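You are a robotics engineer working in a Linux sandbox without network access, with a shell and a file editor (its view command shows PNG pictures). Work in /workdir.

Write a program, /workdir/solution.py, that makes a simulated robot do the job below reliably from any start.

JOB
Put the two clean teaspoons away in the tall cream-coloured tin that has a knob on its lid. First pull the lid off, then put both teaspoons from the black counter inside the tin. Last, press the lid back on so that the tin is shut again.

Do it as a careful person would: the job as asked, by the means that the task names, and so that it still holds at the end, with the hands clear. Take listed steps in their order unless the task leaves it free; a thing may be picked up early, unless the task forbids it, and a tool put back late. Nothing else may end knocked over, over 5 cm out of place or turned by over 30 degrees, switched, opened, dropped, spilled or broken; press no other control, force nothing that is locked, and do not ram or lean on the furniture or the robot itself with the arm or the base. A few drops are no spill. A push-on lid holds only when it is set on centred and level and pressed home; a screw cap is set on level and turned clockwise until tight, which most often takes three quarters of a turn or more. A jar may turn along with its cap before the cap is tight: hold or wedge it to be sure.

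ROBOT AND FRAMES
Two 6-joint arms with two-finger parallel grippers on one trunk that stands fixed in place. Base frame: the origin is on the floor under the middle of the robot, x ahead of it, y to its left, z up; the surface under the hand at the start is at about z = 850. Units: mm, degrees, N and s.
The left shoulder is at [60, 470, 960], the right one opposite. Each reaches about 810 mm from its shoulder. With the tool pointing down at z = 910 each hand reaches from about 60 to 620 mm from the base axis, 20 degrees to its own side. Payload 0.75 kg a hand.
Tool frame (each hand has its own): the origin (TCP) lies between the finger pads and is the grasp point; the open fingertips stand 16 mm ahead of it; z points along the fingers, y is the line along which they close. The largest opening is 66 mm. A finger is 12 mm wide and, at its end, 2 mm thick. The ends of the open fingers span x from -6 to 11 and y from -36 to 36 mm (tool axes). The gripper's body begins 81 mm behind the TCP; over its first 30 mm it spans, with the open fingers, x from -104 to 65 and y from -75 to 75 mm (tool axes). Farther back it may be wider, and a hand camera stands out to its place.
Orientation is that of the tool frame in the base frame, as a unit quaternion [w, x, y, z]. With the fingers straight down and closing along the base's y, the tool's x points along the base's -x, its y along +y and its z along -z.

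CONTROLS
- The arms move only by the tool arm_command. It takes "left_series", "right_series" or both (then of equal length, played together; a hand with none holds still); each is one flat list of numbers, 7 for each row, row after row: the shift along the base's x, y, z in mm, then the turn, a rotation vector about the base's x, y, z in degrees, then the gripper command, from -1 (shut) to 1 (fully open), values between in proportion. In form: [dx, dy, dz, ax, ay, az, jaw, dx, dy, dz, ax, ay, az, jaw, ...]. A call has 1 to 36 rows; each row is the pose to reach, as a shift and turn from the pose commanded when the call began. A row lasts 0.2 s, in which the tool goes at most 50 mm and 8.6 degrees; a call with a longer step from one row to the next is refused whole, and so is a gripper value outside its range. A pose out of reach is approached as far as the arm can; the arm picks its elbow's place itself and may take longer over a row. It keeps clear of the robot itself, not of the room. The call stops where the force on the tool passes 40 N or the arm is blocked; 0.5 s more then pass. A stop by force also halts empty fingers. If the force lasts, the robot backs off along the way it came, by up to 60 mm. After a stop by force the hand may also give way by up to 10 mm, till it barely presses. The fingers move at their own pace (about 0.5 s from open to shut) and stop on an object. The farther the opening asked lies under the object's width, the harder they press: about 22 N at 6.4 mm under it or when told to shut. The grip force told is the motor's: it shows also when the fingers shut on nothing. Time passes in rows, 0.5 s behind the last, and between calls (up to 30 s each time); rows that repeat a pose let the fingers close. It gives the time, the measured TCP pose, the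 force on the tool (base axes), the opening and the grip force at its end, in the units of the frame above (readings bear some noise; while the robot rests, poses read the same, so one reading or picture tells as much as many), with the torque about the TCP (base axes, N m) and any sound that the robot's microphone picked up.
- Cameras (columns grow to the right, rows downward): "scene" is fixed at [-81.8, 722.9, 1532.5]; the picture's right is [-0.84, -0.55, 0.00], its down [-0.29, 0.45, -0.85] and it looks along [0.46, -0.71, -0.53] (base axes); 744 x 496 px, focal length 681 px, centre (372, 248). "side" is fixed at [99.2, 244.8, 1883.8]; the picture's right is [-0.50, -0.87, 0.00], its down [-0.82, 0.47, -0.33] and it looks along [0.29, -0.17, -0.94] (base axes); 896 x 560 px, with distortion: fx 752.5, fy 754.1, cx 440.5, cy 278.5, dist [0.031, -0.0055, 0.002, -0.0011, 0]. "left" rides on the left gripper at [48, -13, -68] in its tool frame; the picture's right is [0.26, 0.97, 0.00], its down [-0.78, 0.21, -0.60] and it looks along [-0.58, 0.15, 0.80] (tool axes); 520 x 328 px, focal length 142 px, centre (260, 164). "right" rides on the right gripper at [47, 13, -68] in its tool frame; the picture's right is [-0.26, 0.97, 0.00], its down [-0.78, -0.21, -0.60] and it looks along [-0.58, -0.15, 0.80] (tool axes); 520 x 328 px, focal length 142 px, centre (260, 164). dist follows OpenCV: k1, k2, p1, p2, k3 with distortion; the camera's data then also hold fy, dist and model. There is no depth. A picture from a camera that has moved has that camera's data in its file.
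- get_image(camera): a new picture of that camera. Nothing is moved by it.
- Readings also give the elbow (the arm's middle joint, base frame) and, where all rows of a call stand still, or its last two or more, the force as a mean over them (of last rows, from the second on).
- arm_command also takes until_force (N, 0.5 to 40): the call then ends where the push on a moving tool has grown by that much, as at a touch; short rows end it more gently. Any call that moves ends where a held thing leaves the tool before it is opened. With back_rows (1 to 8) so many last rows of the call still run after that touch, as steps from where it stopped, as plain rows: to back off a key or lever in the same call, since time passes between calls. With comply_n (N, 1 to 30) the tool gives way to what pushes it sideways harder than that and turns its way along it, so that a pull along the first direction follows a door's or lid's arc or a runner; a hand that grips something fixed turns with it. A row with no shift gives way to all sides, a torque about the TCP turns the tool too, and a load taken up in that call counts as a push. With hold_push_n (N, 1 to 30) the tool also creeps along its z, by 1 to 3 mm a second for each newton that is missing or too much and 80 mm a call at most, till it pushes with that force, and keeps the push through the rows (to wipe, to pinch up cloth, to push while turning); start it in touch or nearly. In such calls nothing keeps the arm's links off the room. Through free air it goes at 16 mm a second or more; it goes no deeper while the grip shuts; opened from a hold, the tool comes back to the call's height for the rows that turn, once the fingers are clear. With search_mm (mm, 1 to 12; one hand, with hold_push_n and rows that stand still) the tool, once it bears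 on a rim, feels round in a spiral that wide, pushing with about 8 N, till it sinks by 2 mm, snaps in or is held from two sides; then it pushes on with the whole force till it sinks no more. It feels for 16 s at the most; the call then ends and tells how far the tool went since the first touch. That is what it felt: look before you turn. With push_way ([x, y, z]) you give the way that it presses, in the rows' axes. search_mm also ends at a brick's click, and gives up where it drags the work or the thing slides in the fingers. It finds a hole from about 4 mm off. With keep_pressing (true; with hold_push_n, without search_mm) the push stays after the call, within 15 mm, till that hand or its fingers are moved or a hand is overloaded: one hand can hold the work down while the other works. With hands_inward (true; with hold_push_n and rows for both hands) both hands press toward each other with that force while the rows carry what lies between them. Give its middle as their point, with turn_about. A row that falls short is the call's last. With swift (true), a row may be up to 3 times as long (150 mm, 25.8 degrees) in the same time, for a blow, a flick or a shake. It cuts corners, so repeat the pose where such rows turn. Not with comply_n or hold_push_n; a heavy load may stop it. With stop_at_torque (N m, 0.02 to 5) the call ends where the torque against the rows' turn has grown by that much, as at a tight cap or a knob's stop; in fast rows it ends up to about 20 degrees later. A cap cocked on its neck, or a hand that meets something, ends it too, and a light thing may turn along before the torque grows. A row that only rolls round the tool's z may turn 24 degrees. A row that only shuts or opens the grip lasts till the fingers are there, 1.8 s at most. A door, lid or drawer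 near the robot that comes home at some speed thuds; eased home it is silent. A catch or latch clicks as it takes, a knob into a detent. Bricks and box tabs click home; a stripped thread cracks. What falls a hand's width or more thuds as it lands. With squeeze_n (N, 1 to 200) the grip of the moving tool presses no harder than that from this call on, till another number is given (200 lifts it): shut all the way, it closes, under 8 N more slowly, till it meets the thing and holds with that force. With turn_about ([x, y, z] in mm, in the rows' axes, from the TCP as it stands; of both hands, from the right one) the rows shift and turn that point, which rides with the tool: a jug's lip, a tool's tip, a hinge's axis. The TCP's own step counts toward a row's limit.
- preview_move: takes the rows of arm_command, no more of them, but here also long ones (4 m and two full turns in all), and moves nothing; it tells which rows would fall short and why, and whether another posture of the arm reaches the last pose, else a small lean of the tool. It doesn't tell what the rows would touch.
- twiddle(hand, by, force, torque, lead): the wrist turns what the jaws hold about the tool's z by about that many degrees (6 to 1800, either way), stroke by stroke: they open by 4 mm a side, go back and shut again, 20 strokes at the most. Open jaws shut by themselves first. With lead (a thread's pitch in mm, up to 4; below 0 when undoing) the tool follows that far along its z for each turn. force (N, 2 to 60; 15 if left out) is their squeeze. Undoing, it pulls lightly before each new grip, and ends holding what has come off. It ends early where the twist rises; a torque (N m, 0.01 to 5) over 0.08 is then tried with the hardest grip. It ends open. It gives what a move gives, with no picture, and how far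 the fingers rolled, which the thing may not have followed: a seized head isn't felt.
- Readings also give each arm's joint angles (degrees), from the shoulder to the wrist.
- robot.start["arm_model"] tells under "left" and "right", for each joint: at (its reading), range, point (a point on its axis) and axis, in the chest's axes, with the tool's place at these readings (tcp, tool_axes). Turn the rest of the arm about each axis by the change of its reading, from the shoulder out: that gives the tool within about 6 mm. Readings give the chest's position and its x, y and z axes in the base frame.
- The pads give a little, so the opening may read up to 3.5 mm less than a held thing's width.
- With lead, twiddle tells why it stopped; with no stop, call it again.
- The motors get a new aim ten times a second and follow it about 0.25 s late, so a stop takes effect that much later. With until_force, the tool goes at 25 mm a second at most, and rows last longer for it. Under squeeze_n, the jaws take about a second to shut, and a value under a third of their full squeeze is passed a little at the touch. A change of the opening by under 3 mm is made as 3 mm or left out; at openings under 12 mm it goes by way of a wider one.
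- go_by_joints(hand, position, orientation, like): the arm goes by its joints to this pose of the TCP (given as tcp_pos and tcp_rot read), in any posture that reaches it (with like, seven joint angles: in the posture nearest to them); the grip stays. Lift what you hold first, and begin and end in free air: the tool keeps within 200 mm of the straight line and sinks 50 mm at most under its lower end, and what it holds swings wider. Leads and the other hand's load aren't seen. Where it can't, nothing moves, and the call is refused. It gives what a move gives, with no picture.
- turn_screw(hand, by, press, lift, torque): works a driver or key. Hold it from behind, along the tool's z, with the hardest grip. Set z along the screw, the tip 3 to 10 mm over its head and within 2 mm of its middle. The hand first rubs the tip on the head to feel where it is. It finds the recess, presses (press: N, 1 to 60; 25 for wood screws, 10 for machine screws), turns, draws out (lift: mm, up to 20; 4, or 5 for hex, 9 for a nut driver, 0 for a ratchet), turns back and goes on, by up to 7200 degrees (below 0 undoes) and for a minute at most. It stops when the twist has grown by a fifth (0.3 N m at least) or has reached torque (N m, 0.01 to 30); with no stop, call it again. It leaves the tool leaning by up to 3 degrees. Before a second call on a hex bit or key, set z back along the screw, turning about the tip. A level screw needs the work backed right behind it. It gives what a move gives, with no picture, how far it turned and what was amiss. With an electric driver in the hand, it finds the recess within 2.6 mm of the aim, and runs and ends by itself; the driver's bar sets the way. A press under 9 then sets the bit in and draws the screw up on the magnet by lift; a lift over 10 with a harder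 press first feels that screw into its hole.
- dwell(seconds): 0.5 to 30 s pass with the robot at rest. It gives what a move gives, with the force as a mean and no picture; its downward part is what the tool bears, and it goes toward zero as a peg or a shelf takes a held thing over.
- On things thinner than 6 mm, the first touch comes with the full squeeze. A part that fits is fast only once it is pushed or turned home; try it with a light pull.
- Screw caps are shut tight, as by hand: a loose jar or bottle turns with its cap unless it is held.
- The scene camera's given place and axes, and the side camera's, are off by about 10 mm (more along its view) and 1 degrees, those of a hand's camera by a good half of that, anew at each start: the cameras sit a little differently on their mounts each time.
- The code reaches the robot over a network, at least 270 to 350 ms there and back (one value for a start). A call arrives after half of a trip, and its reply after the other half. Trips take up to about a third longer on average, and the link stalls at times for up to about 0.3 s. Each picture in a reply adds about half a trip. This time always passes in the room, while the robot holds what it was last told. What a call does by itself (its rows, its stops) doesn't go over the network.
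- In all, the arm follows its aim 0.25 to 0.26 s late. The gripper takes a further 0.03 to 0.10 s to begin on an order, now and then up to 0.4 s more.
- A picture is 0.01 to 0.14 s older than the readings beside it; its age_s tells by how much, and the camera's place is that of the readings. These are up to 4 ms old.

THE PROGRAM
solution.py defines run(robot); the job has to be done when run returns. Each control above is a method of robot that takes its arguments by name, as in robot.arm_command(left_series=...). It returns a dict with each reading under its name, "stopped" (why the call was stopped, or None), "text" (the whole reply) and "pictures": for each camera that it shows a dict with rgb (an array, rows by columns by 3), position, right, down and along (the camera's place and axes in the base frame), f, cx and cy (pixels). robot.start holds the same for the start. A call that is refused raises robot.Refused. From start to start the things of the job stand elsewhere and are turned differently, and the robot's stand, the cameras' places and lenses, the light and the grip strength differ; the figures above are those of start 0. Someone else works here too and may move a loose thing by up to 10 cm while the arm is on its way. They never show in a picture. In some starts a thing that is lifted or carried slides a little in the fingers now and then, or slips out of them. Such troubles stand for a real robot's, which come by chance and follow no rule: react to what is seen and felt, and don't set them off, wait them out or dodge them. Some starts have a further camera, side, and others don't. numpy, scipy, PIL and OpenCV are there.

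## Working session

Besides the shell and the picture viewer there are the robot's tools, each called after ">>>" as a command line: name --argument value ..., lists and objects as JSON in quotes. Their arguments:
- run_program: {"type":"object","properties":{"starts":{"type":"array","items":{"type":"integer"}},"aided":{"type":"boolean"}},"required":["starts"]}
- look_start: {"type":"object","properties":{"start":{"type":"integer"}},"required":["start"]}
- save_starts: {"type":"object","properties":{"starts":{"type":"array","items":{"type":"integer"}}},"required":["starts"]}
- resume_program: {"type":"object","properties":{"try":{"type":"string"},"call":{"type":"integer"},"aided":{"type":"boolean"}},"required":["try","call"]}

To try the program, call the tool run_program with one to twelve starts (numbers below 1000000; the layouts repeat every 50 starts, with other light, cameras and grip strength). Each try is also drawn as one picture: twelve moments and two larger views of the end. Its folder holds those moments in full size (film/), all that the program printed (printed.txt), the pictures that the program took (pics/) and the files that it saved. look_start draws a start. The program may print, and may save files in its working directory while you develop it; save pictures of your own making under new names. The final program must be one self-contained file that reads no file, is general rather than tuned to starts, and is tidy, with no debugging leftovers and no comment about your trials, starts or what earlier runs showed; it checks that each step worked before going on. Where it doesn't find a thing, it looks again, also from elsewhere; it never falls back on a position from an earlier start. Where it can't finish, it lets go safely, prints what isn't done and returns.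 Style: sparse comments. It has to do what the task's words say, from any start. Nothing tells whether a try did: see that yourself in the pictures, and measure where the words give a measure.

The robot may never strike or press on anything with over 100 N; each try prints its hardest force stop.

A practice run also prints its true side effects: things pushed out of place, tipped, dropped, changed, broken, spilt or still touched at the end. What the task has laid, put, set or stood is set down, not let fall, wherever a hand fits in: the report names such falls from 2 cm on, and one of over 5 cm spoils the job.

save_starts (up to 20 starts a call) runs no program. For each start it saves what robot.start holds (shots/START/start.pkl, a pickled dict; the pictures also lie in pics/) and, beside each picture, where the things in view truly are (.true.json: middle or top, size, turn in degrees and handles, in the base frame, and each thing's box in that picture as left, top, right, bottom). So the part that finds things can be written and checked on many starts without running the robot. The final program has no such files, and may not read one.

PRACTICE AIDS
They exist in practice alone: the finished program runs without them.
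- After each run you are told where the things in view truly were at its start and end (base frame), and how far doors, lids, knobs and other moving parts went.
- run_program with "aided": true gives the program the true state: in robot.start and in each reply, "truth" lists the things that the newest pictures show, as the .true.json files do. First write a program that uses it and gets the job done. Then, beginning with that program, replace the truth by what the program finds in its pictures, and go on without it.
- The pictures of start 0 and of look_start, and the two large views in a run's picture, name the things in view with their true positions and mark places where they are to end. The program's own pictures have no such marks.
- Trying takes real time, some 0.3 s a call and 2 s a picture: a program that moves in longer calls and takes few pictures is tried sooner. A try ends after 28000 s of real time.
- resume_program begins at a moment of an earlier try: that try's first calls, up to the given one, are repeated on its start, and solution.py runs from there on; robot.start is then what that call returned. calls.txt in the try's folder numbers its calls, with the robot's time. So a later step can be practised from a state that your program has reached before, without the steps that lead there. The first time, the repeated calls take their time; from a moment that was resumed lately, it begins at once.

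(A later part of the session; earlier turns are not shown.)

```bash
cd /workdir && ls src && wc -l src/* && cat src/h_job.py
```

```text
a_head.py
b_arm.py
c_view.py
d_spoon.py
dbg.py
e_eye.py
f_room.py
g_plan.py
h_job.py
   70 src/a_head.py
  273 src/b_arm.py
  279 src/c_view.py
   90 src/d_spoon.py
   33 src/dbg.py
  152 src/e_eye.py
  122 src/f_room.py
  336 src/g_plan.py
  529 src/h_job.py
 1884 total
class Hold:
    """Where the lid sits in a hand, kept up to date by that hand's camera."""

    def __init__(self, arm, eyes, lid):
        self.arm, self.eyes = arm, eyes
        self.origin, self.axis = (lid.origin - arm.p) @ arm.axes, lid.axis @ arm.axes
        self.upright = self.axis if lid.axis[2] < math.cos(math.radians(7)) else UP @ arm.axes
        self.look()
        self.bias = turn(np.degrees(np.cross(self.axis, self.upright)))

    def look(self):
        arm = self.arm
        lid = Round(LID, arm.p + arm.axes @ self.origin, arm.axes @ self.axis)
        view = self.eyes.look(arm.side)
        for slack in (8.0, 3.0):
            lid.fit(view, slack, slack, slack)
        check(self.eyes, lid)  #D
        if arm.width < 12:
            arm.load = NOTHING
            raise Failure("the lid slipped out of the fingers")
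        if lid.match > 0.4:
            self.origin, self.axis = (lid.origin - arm.p) @ arm.axes, lid.axis @ arm.axes
        arm.load = (lid.parts()[0][1][::3] - arm.p) @ arm.axes

    def pose(self, origin, lean=np.zeros(3), swing=0.0):
        """The tool's pose that puts the lid's origin at a place, turned by lean from level."""
        upright = self.bias @ self.axis
        axes = tool_axes(self.arm.azimuth(origin) + swing, math.degrees(math.acos(-upright[2])))
        axes = turn(lean) @ turn(np.degrees(np.cross(axes @ upright, UP))) @ axes
        return origin - axes @ self.origin, axes

    def resting(self, spot, swing):
        """The tool's pose with the lid on the counter: level, or on one edge if only that is in reach."""
        for degrees in sorted(range(-30, 31, 3), key=abs):
            lean = degrees * heading(self.arm.azimuth(spot) + swing + 90)
            p, axes = self.pose(spot + LID_RADIUS * math.sin(math.radians(abs(degrees))) * UP, lean, swing)
            steep = -axes[2, 2] > math.cos(math.radians(Planner.TILTS[-1] + 1))
            if steep and self.arm.chain.reaches(np.array([p, p + 60 * UP]), axes, reserve=0.6).all():
                return p, axes
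        raise Failure("the lid has slid too far in the fingers")


class Watch:
    """One hand keeps an eye on the tin while the other works over it."""

    def __init__(self, arm, eyes, tin):
        self.arm, self.eyes, self.origin = arm, eyes, tin.origin
        self.post = arm.p, arm.axes
        self.first = eyes.look(arm.side)

    def drift(self):
        """How far the tin has slid; None if it has been moved more than a little."""
        view = self.eyes.look(self.arm.side)
        view.paint(view.hidden, self.origin + revolve([(72.0, -20.0), (72.0, 90.0)]))
        self.first.hidden = view.hidden
        before, now = (Round(TIN, self.origin).fit(shot, 10.0, 0.5, 0.5) for shot in (self.first, view))
        log("    drift", now.origin - before.origin, before.match, now.match, now.support)  #D
        if now.match < 0.7 * before.match or flat_distance(now.origin, before.origin) > 15:
            return None
        return at_height(now.origin - before.origin, 0.0)


class Job:
    PARKED = 0, 330, 20, 190
    PERCHES = [((45, 450, 24), (45, 400, 0), (15, 500, 15)), ((55, 480, 15), (28, 400, 10), (-8, 450, 15))]

    def __init__(self, robot):
        self.link = Link(robot)
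        self.arms = [Arm(self.link, side) for side in ("left", "right")]
        self.eyes = Eyes(self.link, self.arms)
        self.room = Room()
        self.plan = Planner(self.arms, self.eyes, self.room)
        self.troubles = (Failure, ValueError, robot.Refused)
        self.perches = itertools.cycle(self.PERCHES)
        self.spoons, self.unsure = [], False  # those on the counter, and whether they have to be sought afresh
        self.stowed, self.shut = 0, True

    def attempt(self, step, tries=4):
        """Repeats a step until it works; each step begins by looking how things stand."""
        for left in reversed(range(tries)):
            try:
                return step()
            except self.troubles as trouble:
                log("TROUBLE", step.__name__, trouble)  #D
                print("  trouble:", step.__name__, self.link.count, trouble)  #D
                self.clear_hands()
                if not left:
                    raise Failure(str(trouble)) from trouble

    # Getting about

    def travel(self, arm, p, axes):
        if not arm.chain.reaches(p, axes, reserve=1.0):
            raise Failure(f"the {arm.side} hand cannot reach {np.round(p).tolist()}")
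        other = self.plan.other(arm)
        if not len(other.load) and self.plan.crowded(arm, p, axes):
            log("  make way")  #D
            self.go(other, *self.perch_pose(other, *self.PARKED))
        self.go(arm, p, axes)

    def go(self, arm, p, axes):
        arm.pursue(lambda: self.plan.route(arm, p, axes, 3.0 if len(arm.load) else 4.5))
        arm.report("travel", p)  #D

    @staticmethod
    def perch_pose(arm, inward, out, tilt, up=145.0):
        """A pose high over the counter, turned by so many degrees toward the robot's middle."""
        azimuth = -inward * np.sign(arm.shoulder[1])
        return arm.shoulder + out * heading(azimuth) + up * UP, tool_axes(azimuth, tilt)

    def perch(self, arm, *place):
        p, axes = self.perch_pose(arm, *place)
        if np.linalg.norm(arm.p - p) > 15:
            self.travel(arm, p, axes)

    def park(self, *arms):
        for arm in arms:
            self.perch(arm, *self.PARKED)

    def look_at(self, arm, target, swing=0.0, nearest=235):
        if arm.opening < MAX_OPENING:
            arm.grip(MAX_OPENING)
        self.travel(arm, *self.plan.vantage(arm, target, swing, nearest))
        return self.eyes.look(arm.side)

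    def clear_hands(self):
        """Lowers whatever is still held onto what lies under it, lets go and draws back."""
        for arm in self.arms:
            with contextlib.suppress(*self.troubles):
                if len(arm.load):
                    depths = np.arange(0.0, 300, 3)
                    gaps = self.plan.gaps(arm, arm.p - depths[:, None] * UP, arm.axes).min(1)
                    arm.move(arm.p - depths[np.argmax(~(gaps > 3))] * UP, step=10.0, free=False)
            with contextlib.suppress(*self.troubles):
                arm.release(max(arm.opening, 44.0))
                self.park(arm)

    # Finding things

    def tour(self):
        """Views of the counter from both hands and from the fixed cameras."""
        views, perches = [], next(self.perches)
        for arm in self.arms:
            arm.opening = MAX_OPENING
            for place in perches:
                self.perch(arm, *place)
                views.append(self.eyes.look(arm.side))
            self.park(arm)
        return views + [self.eyes.look(name) for name in self.eyes.fixed]

    def circle_tin(self):
        views = []
        for arm in self.arms:
            for swing in (-22, 22):
                with contextlib.suppress(Failure):
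                    views.append(self.look_at(arm, self.room.tin - 35 * UP, swing))
            self.park(arm)
        return views

    def spoons_in(self, views, least=0.8):
        for view in views:
            view.paint(view.hidden, self.room.tin + 1.06 * TIN[0][1])
        spoons = distinct([spoon for view in views for spoon in find_spoons(view) if spoon.match > least], 85.0)
        log("spoons", [(s.middle, round(s.yaw), round(s.match, 2)) for s in spoons])  #D
        return spoons

    def spot_tin(self, views):
        tins = [tin.origin for view in views if (tin := find_round(view, (SHUT_TIN, OPEN_TIN), RIM))]
        if not tins:
            raise Failure("the tin is nowhere to be seen")
        self.room.tin = at_height(np.median(tins, axis=0), RIM)

    def survey(self):
        for arm in self.arms:
            for inward, tilt in ((18, 55), (5, 65), (30, 60)):
                self.perch(arm, inward, 440, tilt, 200)
                if self.eyes.calibrate(arm):
                    break
            self.park(arm)
        views = self.tour()
        self.spot_tin(views)
        self.room.lid = at_height(self.room.tin, LID_SHUT)
        views += self.circle_tin()
        tins = {view: tin for view in views
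                if (tin := find_round(view, (SHUT_TIN,), RIM)) and flat_distance(tin.origin, self.room.tin) < 130}
        skews = {arm.side: hand_skew(arm, [(view, tins[view]) for view in tins if view.name == arm.side])
                 for arm in self.arms}
        for arm in self.arms:
            log("skew", arm.side, skews[arm.side].angles)  #D
            arm.chain.skew = skews[arm.side]
        for view in views:
            if view.name in skews:
                view.unskew(skews[view.name])
            elif view in tins:
                view.align(tins[view].origin, self.room.tin)
            else:
                continue
            self.room.carve(view)
        self.room.forget(self.room.tin, TIN_RADIUS + 30)
        self.spoons = self.spoons_in(views)
        for spoon in self.spoons:
            for point in spoon.spine():
                self.room.forget(point, 30)

    def locate(self, arm, shapes, origin, nearest=235):
        """Looks closely at the tin or the lid where it was last seen, then from other sides."""
        for swing in (0, -25, 25):
            view = self.look_at(arm, origin + shapes[0][0][1].mean(0) / 2, swing, nearest)
            found = max((Round(shape, origin).fit(view, 25.0) for shape in shapes), key=lambda fit: fit.match)
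            if found.match < 0.8 or not found.fits(view):
                found = find_round(view, shapes, origin[2])
            if found:
                check(self, found.fit(view, 6.0))  #D
                return found.fit(view, 6.0)
        return None

    def find_tin(self, arm):
        """Whether the tin is open or has the lid on, and where this arm has to seek it."""
        tin = self.locate(arm, (OPEN_TIN, SHUT_TIN), self.room.tin)
        if tin is None:
            self.spot_tin(self.tour())
            raise Failure("the tin is not where it was")
        self.room.tin = at_height(tin.origin, RIM)
        if tin.shape is SHUT_TIN:
            self.room.lid = at_height(tin.origin, LID_SHUT)
        return tin

    def find_lid(self, arm):
        lid = None if self.room.lid is None else self.locate(arm, (LID,), at_height(self.room.lid, COUNTER))
        if lid is None:
            lids = [lid for view in self.tour() + self.circle_tin()
                    if (lid := find_round(view, (LID,), COUNTER)) and flat_distance(lid.origin, self.room.tin) > 95]
            if not lids:
                raise Failure("the lid is nowhere to be seen")
            lid = max(lids, key=lambda lid: lid.match * lid.support)
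        self.room.lid = at_height(lid.origin, COUNTER)
        return lid

    def watch(self, arm):
        """Posts the other hand to watch the tin."""
        other = self.plan.other(arm)
        tin = self.locate(other, (OPEN_TIN, SHUT_TIN), self.room.tin, nearest=320)
        if tin is None:
            raise Failure("the tin is not where it was")
        return Watch(other, self.eyes, tin)

    def drift(self, watch):
        """How far the tin has slid. If it has been moved away, its new place is noted and the step fails."""
        if np.linalg.norm(watch.arm.p - watch.post[0]) > 10:
            self.go(watch.arm, *watch.post)
        drift = watch.drift()
        if drift is None:
            if tin := find_round(self.eyes.look(watch.arm.side), (OPEN_TIN,), RIM):
                self.room.tin = at_height(tin.origin, RIM)
            raise Failure("the tin has been moved")
        return drift

    # The lid

    def take_lid(self, arm, lid, tilt, swing=0.0):
        """Closes in on the knob by sight and grips it."""
        for back in (70.0, 30.0):
            p, axes = knob_pose(arm, lid.origin + KNOB_RISE * lid.axis, tilt, swing)
            if back > 50:
                self.travel(arm, p - back * axes[:, 2] + 8 * UP, axes)
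            else:
                arm.move(p - back * axes[:, 2], axes)
            view = self.eyes.look(arm.side)
            lid = Round(LID, lid.origin, lid.axis).fit(view, 10.0, 6.0, 3.0)
            check(self, lid)  #D
            if lid.match < 0.35 or lid.lacks_knob(view):
                raise Failure("the lid is not where it was")
        arm.settle(*knob_pose(arm, lid.origin + KNOB_RISE * lid.axis, tilt, swing))
        arm.grip(0.0)
        if not 14 < arm.width < 25:
            raise Failure("the fingers missed the knob")
        self.room.lid = None
        return Hold(arm, self.eyes, lid)

    def leave_lid(self, arm, origin):
        arm.release(MAX_OPENING)
        self.room.lid = origin
        arm.move(arm.p - 50 * arm.axes[:, 2] + 20 * UP, free=False)

    def lay_lid(self, hold, carry):
        arm, carry = carry.arm, self.plan.lid_rest(self.spoons, carry)
        p, axes = hold.resting(carry.spot, carry.swing)
        self.travel(arm, p + 60 * UP, axes)
        hold.look()
        p, axes = hold.resting(carry.spot, carry.swing)
        arm.move(p + 14 * UP, axes, 10.0, free=False)
        arm.touch_down(p, axes)
        arm.relax(0.5)
        self.leave_lid(arm, carry.spot)

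    def pull_lid(self, carry):
        arm = carry.arm
        log("carry", arm.side, carry.spot, carry.tilt, carry.swing, carry.cost)  #D
        watch = self.watch(arm)
        lid = Round(LID, self.find_tin(arm).origin + (LID_SHUT - RIM) * UP)
        hold = self.take_lid(arm, lid, carry.tilt)
        start = arm.p
        arm.move(start + 38 * UP, step=6.0, free=False)
        self.shut = False
        try:
            self.drift(watch)
        except Failure:
            if self.link.lid_sound != "pop":  # the tin has come up with its lid
                arm.move(start, step=6.0, free=False)
                self.leave_lid(arm, at_height(self.room.tin, LID_SHUT))
                raise
        hold.look()
        self.lay_lid(hold, carry)

    def open_tin(self):
        """Ends with the tin seen open and its lid seen on the counter."""
        arm = min(self.arms, key=lambda arm: flat_distance(arm.shoulder, self.room.tin))
        self.park(self.plan.other(arm))
        if self.find_tin(arm).shape is SHUT_TIN:
            carry = self.plan.lid_removal(self.spoons)
            arm = carry.arm
            self.pull_lid(carry)
            if self.find_tin(arm).shape is SHUT_TIN:
                raise Failure("the lid is still on the tin")
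        return arm, self.find_lid(arm)

    def seat_lid(self, arm, hold, rim, side):
        """Hooks the lid over the rim on one side, levels it and presses; True once it has snapped home."""
        out = heading(arm.azimuth(rim) + side)
        hook = [(14, 26, 12), (14, 16, 12), (14, 4, 12), (-3, 4, 12), (-6, -7, 0), (0, -8, 0)]
        poses = [hold.pose(rim + shift * out + rise * UP, lean * np.cross(UP, out)) for shift, rise, lean in hook]
        if not all(arm.chain.reaches(*pose, reserve=0.8) for pose in poses):
            return False
        # A twist under pressure lets a spoon that stands upright slide down.
        press = [(14, 0), (18, 0), (22, 0), (26, 0), (24, 8), (24, 0), (24, -8), (26, 0), (30, 0), (34, 0)]
        presses = [hold.pose(rim - depth * UP, swing=swing) for depth, swing in press]
        poses += [pose for pose in presses if arm.chain.reaches(*pose, reserve=0.8)]
        log("  hook", side)  #D
        arm.move(*poses[0])
        arm.settle(*poses[1])
        lid_check(self, arm, hold, rim)  #D
        self.link.lid_sound = None
        for pose in poses[2:]:
            done = arm.move(*pose, step=4.0, free=False)
            if self.link.lid_sound == "snap":
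                return True
            if not done:
                break
        print("  no snap", self.link.count)  #D
        arm.move(*hold.pose(rim + 32 * UP), step=6.0, free=False)
        return False

    def sight_rim(self, arm, tilt):
        """The rim as seen from nearly the posture in which the lid will be set on it."""
        p, axes = knob_pose(arm, self.room.tin + (KNOB_RISE + 5) * UP, tilt)
        self.travel(arm, p - 35 * axes[:, 2] - 45 * heading(arm.azimuth(p)), axes)
        rim = Round(OPEN_TIN, self.room.tin).fit(self.eyes.look(arm.side), 10.0, 6.0, 3.0)
        check(self, rim)  #D
        return rim.origin if rim.match > 0.6 and rim.support > 40 else self.room.tin

    def pass_lid(self):
        """Moves the lid on the counter, into the reach of a hand that reaches the tin."""
        for view in self.tour() + self.circle_tin():
            if view.tool:
                self.room.carve(view)
        carry = self.plan.lid_relay(self.spoons)
        log("relay", carry.arm.side, carry.spot, carry.tilt, carry.swing, carry.cost)  #D
        self.park(self.plan.other(carry.arm))
        hold = self.take_lid(carry.arm, self.find_lid(carry.arm), carry.tilt, carry.swing)
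        carry.arm.move(carry.arm.p + 55 * UP, step=10.0, free=False)
        self.lay_lid(hold, carry)
        self.park(carry.arm)

    def close_tin(self):
        looker, lid = self.open_tin()
        if self.plan.closing_costs(self.room.lid[None])[0] == np.inf:
            self.pass_lid()
            looker, lid = self.open_tin()
        carry = self.plan.lid_return()
        arm = carry.arm
        log("carry", arm.side, carry.spot, carry.tilt, carry.swing, carry.cost)  #D
        if arm is not looker:
            lid = self.find_lid(arm)
        watch = self.watch(arm)
        self.find_tin(arm)
        rim = self.sight_rim(arm, carry.tilt)
        hold = self.take_lid(arm, lid, carry.tilt, carry.swing)
        try:
            arm.move(arm.p + 55 * UP, step=10.0, free=False)
            self.travel(arm, *hold.pose(rim + 32 * UP))
            for side in (180, 90, -90):
                hold.look()
                if self.seat_lid(arm, hold, rim + self.drift(watch), side):
                    break
            else:
                raise Failure("the lid does not go home")
        except self.troubles:
            if len(arm.load):
                self.lay_lid(hold, carry)
            raise
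        self.leave_lid(arm, at_height(rim, LID_SHUT))
        if self.find_tin(arm).shape is not SHUT_TIN or self.link.lid_sound != "snap":
            raise Failure("the lid did not stay on")
        self.shut = True

    # The spoons

    def sight_spoon(self, arm, spoon, search):
        view = self.eyes.look(arm.side)
        across = heading(spoon.yaw + 90)
        guesses = [Spoon(spoon.middle + shift * across, spoon.yaw) for shift in (0, -8, 8, -16, 16, -24, 24)]
        guesses += [seen for seen in (find_spoons(view) if search else [])
                    if flat_distance(seen.middle, spoon.middle) < 40 and abs(wrap(seen.yaw - spoon.yaw)) < 20]
        seen = max((guess.refitted(view, close=True) for guess in guesses), key=lambda seen: seen.match)
        check(self, seen)  #D
        if seen.match < 0.62:
            raise Failure("a teaspoon is not where it was")
        return seen

    def take_spoon(self, arm, grasp, spoon):
        """Closes in on a spoon by sight and pinches its handle; gives the place where it lay."""
        self.plan.misses.append((grasp, spoon.middle))
        p, axes = grasp.pose(spoon)
        self.travel(arm, over(arm, p, 100), axes)
        arm.opening = SPOON_OPENING
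        for look in range(4):
            before, spoon = spoon, self.sight_spoon(arm, spoon, search=not look)
            if look and abs((spoon.middle - before.middle) @ heading(spoon.yaw + 90)) < 6:
                break
            p, axes = grasp.pose(spoon)
            arm.move(p + 30 * UP, axes, 15.0)
        spoon.middle[2] = (spoon.middle[2] + COUNTER) / 2
        p, axes = grasp.pose(spoon)
        arm.move(p + 14 * UP, axes, 7.0)
        arm.touch_down(p, axes)
        arm.relax(0.65)
        arm.grip(0.0)
        if not 3.0 < arm.width < 14:
            arm.grip(SPOON_OPENING)
            arm.move(over(arm, p, 60), axes, 10.0, free=False)
            raise Failure("the fingers missed a teaspoon")
        self.plan.misses.pop()
        arm.load = grasp.load()
        arm.move(p + 25 * UP, axes, 8.0, free=False)
        arm.move(over(arm, p, 70), axes)
        return spoon

    def lay_spoon(self, arm, grasp, spoon):
        p, axes = grasp.pose(spoon)
        self.travel(arm, over(arm, p, 70), axes)
        arm.move(p + 35 * UP, axes)
        arm.move(p + 16 * UP, axes, 10.0, free=False)
        arm.touch_down(p, axes)
        arm.relax(0.65)
        arm.release(SPOON_OPENING)
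        arm.move(p + 35 * UP, axes, 10.0, free=False)
        arm.move(over(arm, p, 70), axes)

    def insert(self, arm, grasp, drop, watch):
        self.travel(arm, self.room.tin + drop.entry, drop.axes)
        tin = self.room.tin + self.drift(watch)
        arm.settle(tin + drop.entry, drop.axes, 3.0, tries=2)
        spoon_check(self, arm)  #D
        arm.move(tin + drop.end, drop.axes, 10.0, free=False)
        spoon_check(self, arm)  #D
        arm.release(grasp.release)
        arm.move(tin + drop.entry, drop.axes, free=False)

    def stow_spoon(self):
        self.park(*self.arms)
        if self.unsure or not self.spoons:
            found = self.spoons_in(self.tour() + self.circle_tin(), 0.72)
            self.spoons = [spoon for k, spoon in enumerate(found) if self.stowed + k < 2 or spoon.match > 0.8]
        if not self.spoons:
            if self.stowed < 2:
                raise Failure("no teaspoon is to be seen on the counter")
            return
        self.unsure = True
        spoon, *others = self.spoons
        pick = self.plan.pick(spoon, others)
        if pick.stage:
            log("detour", pick.arm.side, pick.grasp, pick.stage.middle, pick.stage.yaw)  #D
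            self.take_spoon(pick.arm, pick.grasp, spoon)
            self.lay_spoon(pick.arm, pick.grasp, pick.stage)
            self.park(pick.arm)
            spoon, pick = pick.stage, self.plan.pick(pick.stage, others, detour=False)
        arm, grasp = pick.arm, pick.grasp
        self.find_tin(arm)
        drop = self.plan.drop(arm, grasp)
        if drop is None:
            raise Failure("the tin is out of reach with a teaspoon")
        log("stow", arm.side, grasp, drop.cost)  #D
        watch = self.watch(arm)
        spoon = self.take_spoon(arm, grasp, spoon)
        try:
            self.insert(arm, grasp, drop, watch)
        except self.troubles:
            if len(arm.load):
                self.lay_spoon(arm, grasp, self.plan.put_back(arm, grasp, spoon, others))
            elif flat_distance(arm.p, self.room.tin + drop.end) < 60:
                self.stowed += 1
            raise
        self.stowed += 1
        self.find_tin(arm)
        self.spoons = distinct(others + self.spoons_in([self.eyes.look(side) for side in self.eyes.mounts]), 85.0)
        self.unsure = len(self.spoons) > len(others)

    def work(self):
        self.attempt(self.survey, 3)
        self.attempt(self.open_tin)
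        try:
            for _ in range(5):
                if self.spoons or self.stowed < 2:
                    self.attempt(self.stow_spoon, 5)
        finally:
            self.attempt(self.close_tin)
            self.clear_hands()


def run(robot):
    job = Job(robot)
    try:
        job.work()
    except Failure as failure:
        print(f"Stopped: {failure}.")
    if job.spoons or job.stowed < 2:
        print("Not done: the teaspoons are not both in the tin.")
    if not job.shut:
        print("Not done: the tin is not shut.")
```

```bash
cd /workdir && cat src/c_view.py src/d_spoon.py
```

```text
def sample(image, uv):
    """Bilinear values of an image at pixel places (column, row)."""
    if image.ndim == 3:
        return np.stack([sample(image[..., k], uv) for k in range(image.shape[2])], -1)
    return ndimage.map_coordinates(image, [uv[..., 1], uv[..., 0]], order=1, mode="nearest")


def ramp(value, low, high):
    return np.clip((value - low) / (high - low), 0.0, 1.0)


def grid(*ranges):
    return np.stack(np.meshgrid(*ranges, indexing="ij"), -1)


def disc(radius):
    return cv2.getStructuringElement(cv2.MORPH_ELLIPSE, (2 * radius + 1,) * 2)


class View:
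    """A picture with its camera, and colours told relative to the black counter."""

    def __init__(self, picture, pose=None):
        given = np.array(picture["position"], float), np.column_stack([picture[k] for k in ("right", "down", "along")])
        self.position, self.axes = pose or given
        self.focal = np.array([picture["f"], picture.get("fy", picture["f"])], float)
        self.centre = np.array([picture["cx"], picture["cy"]], float) - 0.5
        self.dist = picture.get("dist")
        self.rgb = cv2.GaussianBlur(np.asarray(picture["rgb"], np.float32), (0, 0), 0.6) + 4.0
        self.size = np.array(self.rgb.shape[1::-1])
        self.hidden = np.zeros(self.rgb.shape[:2], np.uint8)
        self.fillings = {}
        self.name, self.tool = None, None  # the camera, and the pose of the hand that carries it

    def unskew(self, skew):
        p, axes = self.tool
        swing = skew.true(p, axes) @ axes.T
        self.position, self.axes, self.tool = p + swing @ (self.position - p), swing @ self.axes, (p, swing @ axes)

    def align(self, seen, known):
        """Shifts the camera across its line of sight, so that a thing is seen at its known place."""
        ray = unit(seen - self.position)
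        self.position = self.position + np.cross(ray, np.cross(known - seen, ray))

    def project(self, points):
        local = (points - self.position) @ self.axes
        xy = local[..., :2] / np.maximum(local[..., 2:], 1.0)
        if self.dist is not None:
            k1, k2, p1, p2, k3 = self.dist
            x, y = xy[..., 0], xy[..., 1]
            r2 = np.minimum(x * x + y * y, 1.5)
            gain = 1 + r2 * (k1 + r2 * (k2 + r2 * k3))
            xy = np.stack([x * gain + 2 * p1 * x * y + p2 * (r2 + 2 * x * x),
                           y * gain + 2 * p2 * x * y + p1 * (r2 + 2 * y * y)], -1)
        return self.centre + self.focal * xy

    def ground(self, uv, height):
        """Where the rays through pixels meet a level plane; far away for those that miss it."""
        xy = (uv - self.centre) / self.focal
        rays = np.concatenate([xy, np.ones_like(xy[..., :1])], -1) @ self.axes.T
        return self.position + rays * (height - self.position[2]) / np.minimum(rays[..., 2:], -1e-3)

    def pixel(self, point):
        """Width of a pixel at a place."""
        return max((point - self.position) @ self.axes[:, 2], 20.0) / self.focal[0]

    def filled(self, radius):
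        """Brightness with dark streaks filled in, such as polished steel shows."""
        if radius not in self.fillings:
            self.fillings[radius] = cv2.morphologyEx(self.bright, cv2.MORPH_CLOSE, disc(radius))
        return self.fillings[radius]

    def shows(self, uv):
        inside = ((uv > 1) & (uv < self.size - 2)).all(-1)
        cell = np.clip(np.rint(uv), 0, self.size - 1).astype(int)
        return inside & (self.hidden[cell[..., 1], cell[..., 0]] == 0)

    def paint(self, mask, points, value=1):
        """Fills the outline of a convex set of points, cut off just ahead of the camera."""
        depth = (points - self.position) @ self.axes[:, 2] - 3.0
        ahead, behind = points[depth > 0], points[depth <= 0]
        if len(ahead):
            part = depth[depth > 0][:, None] / (depth[depth > 0][:, None] - depth[depth <= 0])
            cuts = ahead[:, None] + part[..., None] * (behind - ahead[:, None])
            uv = np.clip(self.project(np.vstack([ahead, cuts.reshape(-1, 3)])), -3e4, 3e4)
            cv2.fillConvexPoly(mask, cv2.convexHull(np.rint(uv).astype(np.int32)), value)

    def balance(self, neutrals, close):
        """Maps brightness and hues against the counter's colour, which a close view takes from the earlier ones."""
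        uv = grid(np.arange(3.0, self.size[0], 6), np.arange(3.0, self.size[1], 6)).reshape(-1, 2)
        spots = self.ground(uv, COUNTER)
        uv = uv[self.shows(uv) & (np.abs(spots[:, 0] - 590) < 220) & (np.abs(spots[:, 1]) < 650)]
        if neutrals and (close or len(uv) < 200):
            neutral = np.median(neutrals, axis=0)
        else:
            colours = sample(self.rgb, uv) if len(uv) else self.rgb.reshape(-1, 3)
            level = colours.mean(1)
            neutral = np.median(colours[level <= 1.7 * np.percentile(level, 15)], axis=0)
            neutrals.append(neutral)
        self.neutral = neutral  #D
        relative = cv2.GaussianBlur(self.rgb, (0, 0), 0.7) / neutral
        self.bright = (self.rgb / neutral).mean(2)
        self.warm = np.log(relative[..., 0] / relative[..., 2])
        self.green = 0.5 * np.log(relative[..., 1] ** 2 / (relative[..., 0] * relative[..., 2]))
        self.maps = {
            "cream": ramp(self.bright, 1.35, 2.0) * ramp(self.warm, 0.03, 0.1) * ramp(self.warm, 0.5, 0.36),
            "wood": ramp(self.warm, 0.3, 0.55) * ramp(self.bright, 0.5, 0.8),
        }


def revolve(profile, lift=0.0):
    """Points of a convex body of revolution from (radius, height) pairs."""
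    angles = np.radians(np.arange(0, 360, 5.0))
    return np.vstack([np.column_stack([r * np.cos(angles), r * np.sin(angles), np.full(len(angles), z + lift)])
                      for r, z in profile])


BODY = [(48.0, 0.0), (51.5, 2.0), (53.0, 6.0), (53.0, TIN_HEIGHT)]
CAP = [(56.0, 0.0), (55.3, 14.0), (54.0, 17.0), (51.0, 19.5), (45.0, 22.0), (35.0, 24.0), (20.0, 25.5), (5.0, 26.0)]
STEM = [(4.5, 27.0), (4.5, 34.0)]
KNOB = [(5.0, 34.0), (9.0, 36.5), (10.0, 39.0), (9.0, 42.0), (5.0, 44.0)]


def lid_parts(lift=0.0):
    return [("cream", revolve(CAP, lift)), ("wood", revolve(STEM, lift)), ("wood", revolve(KNOB, lift))]


# Shapes are lists of coloured convex parts, later ones in front. A tin's origin is the middle of its rim.
LID = lid_parts()
TIN = [("cream", revolve(BODY, -TIN_HEIGHT))]
SHUT_TIN = TIN + lid_parts(LID_SHUT - RIM)
OPEN_TIN = TIN + [("dark", revolve([(TIN_RADIUS - 1.0, 0.0)]))]


class Round:
    """Pose of a body of revolution, fitted to its outline in a view."""

    def __init__(self, shape, origin, axis=UP):
        self.shape, self.origin, self.axis = shape, np.array(origin, float), unit(np.array(axis, float))
        self.match, self.support = 0.0, 0

    def frame(self):
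        first = unit(np.cross([0.0, 1.0, 0.0], self.axis))
        return np.column_stack([first, np.cross(self.axis, first), self.axis])

    def parts(self):
        frame = self.frame()
        return [(colour, self.origin + points @ frame.T) for colour, points in self.shape]

    def outline(self, view):
        """Visible borders of the coloured parts: their points, outward normals and colours."""
        borders, hulls = [], []
        for colour, points in self.parts():
            points = points[(points - view.position) @ view.axes[:, 2] > 8.0]
            if len(points) < 3:
                continue
            uv = view.project(points)
            order = cv2.convexHull(uv.astype(np.float32), returnPoints=False).ravel()
            edges = uv[np.roll(order, -1)] - uv[order]
            lengths = np.linalg.norm(edges, axis=1) + 1e-9
            normals = edges[:, ::-1] * [1.0, -1.0] / lengths[:, None]
            ends = np.cumsum(lengths)
            stations = np.arange(0.0, ends[-1], max(2.0, ends[-1] / 160))
            edge = np.searchsorted(ends, stations)
            depth = (points - view.position) @ view.axes[:, 2]
            a, b = order[edge], np.roll(order, -1)[edge]
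            part = 1 - (ends[edge] - stations) / lengths[edge]
            part = part * depth[a] / (part * depth[a] + (1 - part) * depth[b])
            borders.append((points[a] + part[:, None] * (points[b] - points[a]), normals[edge]))
            hulls.append((colour, normals, (normals * uv[order]).sum(1)))
        if not borders:
            return np.zeros((0, 3)), np.zeros((0, 2)), np.zeros(0, str)
        points, normals = (np.vstack(column) for column in zip(*borders))
        uv = view.project(points)
        sides = []
        for offset in (-0.3, 0.3, -3.0):
            colours = np.full(len(uv), "", "U5")
            for colour, hull_normals, limits in hulls:
                colours[((uv + offset * normals) @ hull_normals.T <= limits).all(1)] = colour
            sides.append(colours)
        inner, outer, deep = sides
        mouth = (inner == "dark") & (outer == "cream")
        normals = np.where(mouth[:, None], -normals, normals)
        colours = np.where(mouth, outer, inner)
        wide = np.where(mouth, self._covered(hulls[0], uv - 4.0 * normals), deep != "dark")
        shown = view.shows(uv + 2 * normals) & view.shows(uv - 2 * normals)
        keep = (inner != outer) & (colours != "dark") & wide & shown
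        return points[keep], normals[keep], colours[keep]

    @staticmethod
    def _covered(hull, uv):
        return (uv @ hull[1].T <= hull[2]).all(1)

    @staticmethod
    def _edges(view, uv, normals, colours, reach):
        """Offset along each normal to where its colour ends, and how plain that step is."""
        step = max(0.25, reach / 12)
        half = max(4, int(0.5 * reach / step))
        offsets = np.arange(-reach / step - half, reach / step + half + 0.5) * step
        places = uv[:, None] + normals[:, None] * offsets[:, None]
        values = np.zeros(places.shape[:2])
        for colour, image in view.maps.items():
            values[colours == colour] = sample(image, places[colours == colour])
        total = np.cumsum(values, axis=1)
        middle = offsets[half:-half] + step / 2
        fall = (2 * total[:, half:-half] - total[:, :-2 * half] - total[:, 2 * half:]) / half
        fall = fall * view.shows(places[:, half:-half] + normals[:, None] * half * step / 2)
        strength = fall.max(1)
        if reach <= 3:
            rgb = sample(view.rgb, places)
            fall = np.linalg.norm(rgb[:, :-2 * half] - rgb[:, 2 * half:], axis=2) * (fall > 0.15 * strength[:, None])
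            middle = middle - step / 2
        weight = np.maximum(fall - 0.8 * fall.max(1, keepdims=True), 0) + 1e-9
        return (weight * middle).sum(1) / weight.sum(1), strength

    def fit(self, view, slack, rise=12.0, lean=4.0):
        """Refines the pose, thought good to slack sideways, rise in height and lean in degrees."""
        origin, frame = self.origin.copy(), self.frame()
        prior = np.diag(1.0 / np.array([slack, slack, rise, lean, lean]) ** 2)
        state = np.zeros(5)
        first = min(36.0, 1.5 * slack * view.focal[0] / max(np.linalg.norm(origin - view.position) - 30, 50.0))
        for reach in np.maximum(first * np.array([1, 1, 0.7, 0.5, 0.35, 0.2, 0, 0, 0]), [4] * 6 + [2.5] * 3):
            points, normals, colours = self.outline(view)
            self.match, self.support = 0.0, len(points)
            if len(points) < 12:
                break
            uv = view.project(points)
            offsets, strength = self._edges(view, uv, normals, colours, reach)
            nudges = [*np.eye(3), *(math.radians(1) * np.cross(frame[:, k], points - self.origin) for k in (0, 1))]
            jacobian = np.column_stack([((view.project(points + 0.1 * d) - uv) * normals).sum(1) * 10 for d in nudges])
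            change, spread = np.zeros(5), max(0.6, reach / 4)
            for _ in range(6):
                weights = 0.25 * ramp(strength, 0.1, 0.4) / (spread ** 2 + (offsets - jacobian @ change) ** 2)
                normal = jacobian.T @ (jacobian * weights[:, None]) + prior
                change = np.linalg.solve(normal, jacobian.T @ (weights * offsets) - prior @ state)
            state += change
            self.origin, self.axis = origin + state[:3], turn(frame[:, :2] @ state[3:]) @ frame[:, 2]
            self.match = float(np.mean((strength > 0.15) & (np.abs(offsets - jacobian @ change) < 1.3)))
            self.residual = (offsets - jacobian @ change, strength, points, normals, colours)  #D
        return self

    def shown(self, view):
        return view.shows(view.project(np.vstack([points for _, points in self.parts()]))).mean()

    def fits(self, view):
        """Whether the outline fits, the surface within it is a smooth cream, and the knob is where it belongs."""
        mask = np.zeros_like(view.hidden)
        for colour, points in self.parts():
            view.paint(mask, points, int(colour == "cream"))
        surface = (cv2.erode(mask, disc(1)) > 0) & (view.hidden == 0)
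        if self.match < 0.55 or self.support < 40 or not surface.any():
            return False
        grain = np.abs(np.log(view.bright) - cv2.GaussianBlur(np.log(view.bright), (0, 0), 2.0))
        smooth = np.median(grain[surface]) < 0.03
        return smooth and view.maps["cream"][surface].mean() > 0.6 and not self.lacks_knob(view)

    def lacks_knob(self, view):
        colour, points = self.parts()[-1]
        uv = view.project(points.mean(0, keepdims=True))
        return colour == "wood" and view.shows(uv)[0] and sample(view.maps["wood"], uv)[0] < 0.3


def find_round(view, shapes, height):
    """The best fit of one of the shapes, standing with its origin at that height, to the view's cream patches."""
    mask = cv2.morphologyEx(((view.maps["cream"] > 0.4) & (view.hidden == 0)).astype(np.uint8), cv2.MORPH_OPEN,
                            np.ones((3, 3), np.uint8))
    _, _, stats, centres = cv2.connectedComponentsWithStats(mask)
    fits = []
    for shape in shapes:
        middle = height + shape[0][1][:, 2].min() / 2 + shape[0][1][:, 2].max() / 2
        for area, centre in zip(stats[1:, cv2.CC_STAT_AREA], view.ground(centres[1:], middle)):
            if 300 < centre[0] < 850 and abs(centre[1]) < 700 and 1500 < area * view.pixel(centre) ** 2 < 60000:
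                found = Round(shape, at_height(centre, height)).fit(view, 40.0)
                found = Round(shape, at_height(view.ground(view.project(found.origin), height), height)).fit(view, 15.0)
                if found.fits(view) and found.shown(view) > 0.5 and abs(found.origin[2] - height) < 45:
                    fits.append(found)
    return max(fits, key=lambda found: found.match ** 3 * found.support, default=None)


def spoon_height(station):
    """Height over the counter of a lying spoon, so far from the end of its handle."""
    return np.interp(station, [0, 20, 50, 80, 95, 118, 140], [2.0, 1.5, 6.0, 12.0, 12.0, 9.0, 7.0])


def spoon_outline():
    """Border points of a spoon about its middle, their outward normals and the room inside them."""
    stations = np.arange(6.0, 92, 7)
    widths = np.interp(stations, [10, 25, 40, 55, 70, 90], [5.25, 4.7, 4.0, 3.4, 2.9, 2.5])
    angles = np.radians(np.arange(-135.0, 136, 18))
    places = np.vstack([[[0, 2], [0, -2]], np.column_stack([stations, widths]), np.column_stack([stations, -widths]),
                        np.column_stack([118 + 22 * np.cos(angles), 14.5 * np.sin(angles)])])
    normals = np.vstack([[[-1, 0]] * 2, [[0, 1]] * len(stations), [[0, -1]] * len(stations),
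                         unit(np.column_stack([np.cos(angles) / 22, np.sin(angles) / 14.5]))])
    points = np.column_stack([places - [SPOON_LENGTH / 2, 0.0], spoon_height(places[:, 0])])
    room = np.concatenate([[6.0, 6.0], widths, widths, np.full(len(angles), 6.0)])
    return points, np.column_stack([normals, np.zeros(len(normals))]), room


class Spoon:
    """A spoon lying on the counter: the point under its middle, and its bearing from handle to bowl."""

    POINTS, NORMALS, ROOM = spoon_outline()
    BOWL = POINTS[:, 0] > 26

    def __init__(self, middle, yaw, match=0.0):
        self.middle, self.yaw, self.match = np.array(middle, float), float(yaw), match

    def place(self, station):
        return self.middle + (station - SPOON_LENGTH / 2) * heading(self.yaw)

    def spine(self):
        stations = np.linspace(0.0, SPOON_LENGTH, 15)
        return self.place(stations[:, None]) + spoon_height(stations)[:, None] * UP

    @classmethod
    def levels(cls, view, poses, gap):
        """For poses (x, y, z, yaw): the brightness just inside and outside each border point, and which ones show."""
        local = cls.POINTS + np.stack([-cls.NORMALS * np.minimum(cls.ROOM, gap)[:, None], cls.NORMALS * gap])
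        uv = view.project(np.einsum("nij,skj->snki", turn(poses[:, 3:] * UP), local) + poses[:, None, :3])
        streak = round(3.5 / view.pixel(poses[0, :3]))
        return *np.log(sample(view.filled(min(streak, 6)), uv)), view.shows(uv).all(0)

    @classmethod
    def matches(cls, view, poses, close=False):
        """How plainly both handle and bowl stand out. A close view may miss a part, or have glare beside the bowl."""
        inner, outer, shown = cls.levels(view, poses, 5.0)
        plain = ramp(inner - outer, 0.05, 0.5) * ramp(outer - np.median(outer, axis=1, keepdims=True), 0.8, 0.4)
        plain = np.where(shown, plain, 0.9 if close else 0.3)
        bowl, handle = plain[:, cls.BOWL].mean(1), plain[:, ~cls.BOWL].mean(1)
        return np.minimum(bowl + 0.22 * close, handle) * (shown.mean(1) > 0.3)

    def refitted(self, view, close=False):
        """The best pose near this one. A close view may show only a part, but it tells the distance too."""
        pose = np.append(self.middle, self.yaw)
        ways = np.vstack([np.eye(4)[[0, 1, 3]], np.append(1.5 * unit(self.middle - view.position), 0.0)])
        steps = grid(*[np.arange(-2, 3)] * 3, np.arange(-2, 3) if close else [0]).reshape(-1, 4) @ ways
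        for stride in (3.0, 3.0, 2.0, 1.0, 0.5):
            poses = pose + stride * steps
            inner, outer, shown = self.levels(view, poses, max(1.5 * view.pixel(self.middle), 1.2 + stride))
            contrast = (np.tanh(inner - outer) * shown).sum(1) / np.maximum(shown.sum(1), 12)
            pose = poses[np.argmax(contrast - 0.01 * ((poses[:, 2] - self.middle[2]) / 8) ** 2)]
        return Spoon(pose[:3], pose[3], float(self.matches(view, pose[None], close)[0]))


def find_spoons(view):
    """Spoons in a view, best first: bright spots of a bowl's size from which a handle leads away."""
    spots = grid(np.arange(220.0, 900, 3), np.arange(-750.0, 750, 3), [COUNTER + 9])[:, :, 0]
    uv = view.project(spots)
    level = np.log(sample(view.bright, uv))
    spot = ndimage.gaussian_filter(level, 2.5) - ndimage.gaussian_filter(ndimage.grey_opening(level, 15), 2.5)
    spot *= view.shows(uv) & (np.linalg.norm(spots - view.position, axis=2) < 3.0 * view.focal[0])
    peaks = np.argwhere((spot == ndimage.maximum_filter(spot, 7)) & (spot > 0.25))
    spoons = []
    for i, j in sorted(peaks, key=lambda peak: -spot[tuple(peak)])[:40]:
        poses = grid([-5.0, 0, 5], [-5.0, 0, 5], [COUNTER], np.arange(0.0, 360, 4)).reshape(-1, 4)
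        poses[:, :2] += spots[i, j, :2] - 48 * turn(poses[:, 3:] * UP)[:, :2, 0]
        matches = Spoon.matches(view, poses)
        if matches.max() > 0.45:
            pose = poses[np.argmax(matches)]
            spoons.append(Spoon(pose[:3], pose[3]).refitted(view))
    return distinct([spoon for spoon in spoons if spoon.match > 0.55], 20.0)


def distinct(spoons, apart):
    kept = []
    for spoon in sorted(spoons, key=lambda spoon: -spoon.match):
        if all(flat_distance(spoon.middle, other.middle) > apart for other in kept):
            kept.append(spoon)
    return kept
```

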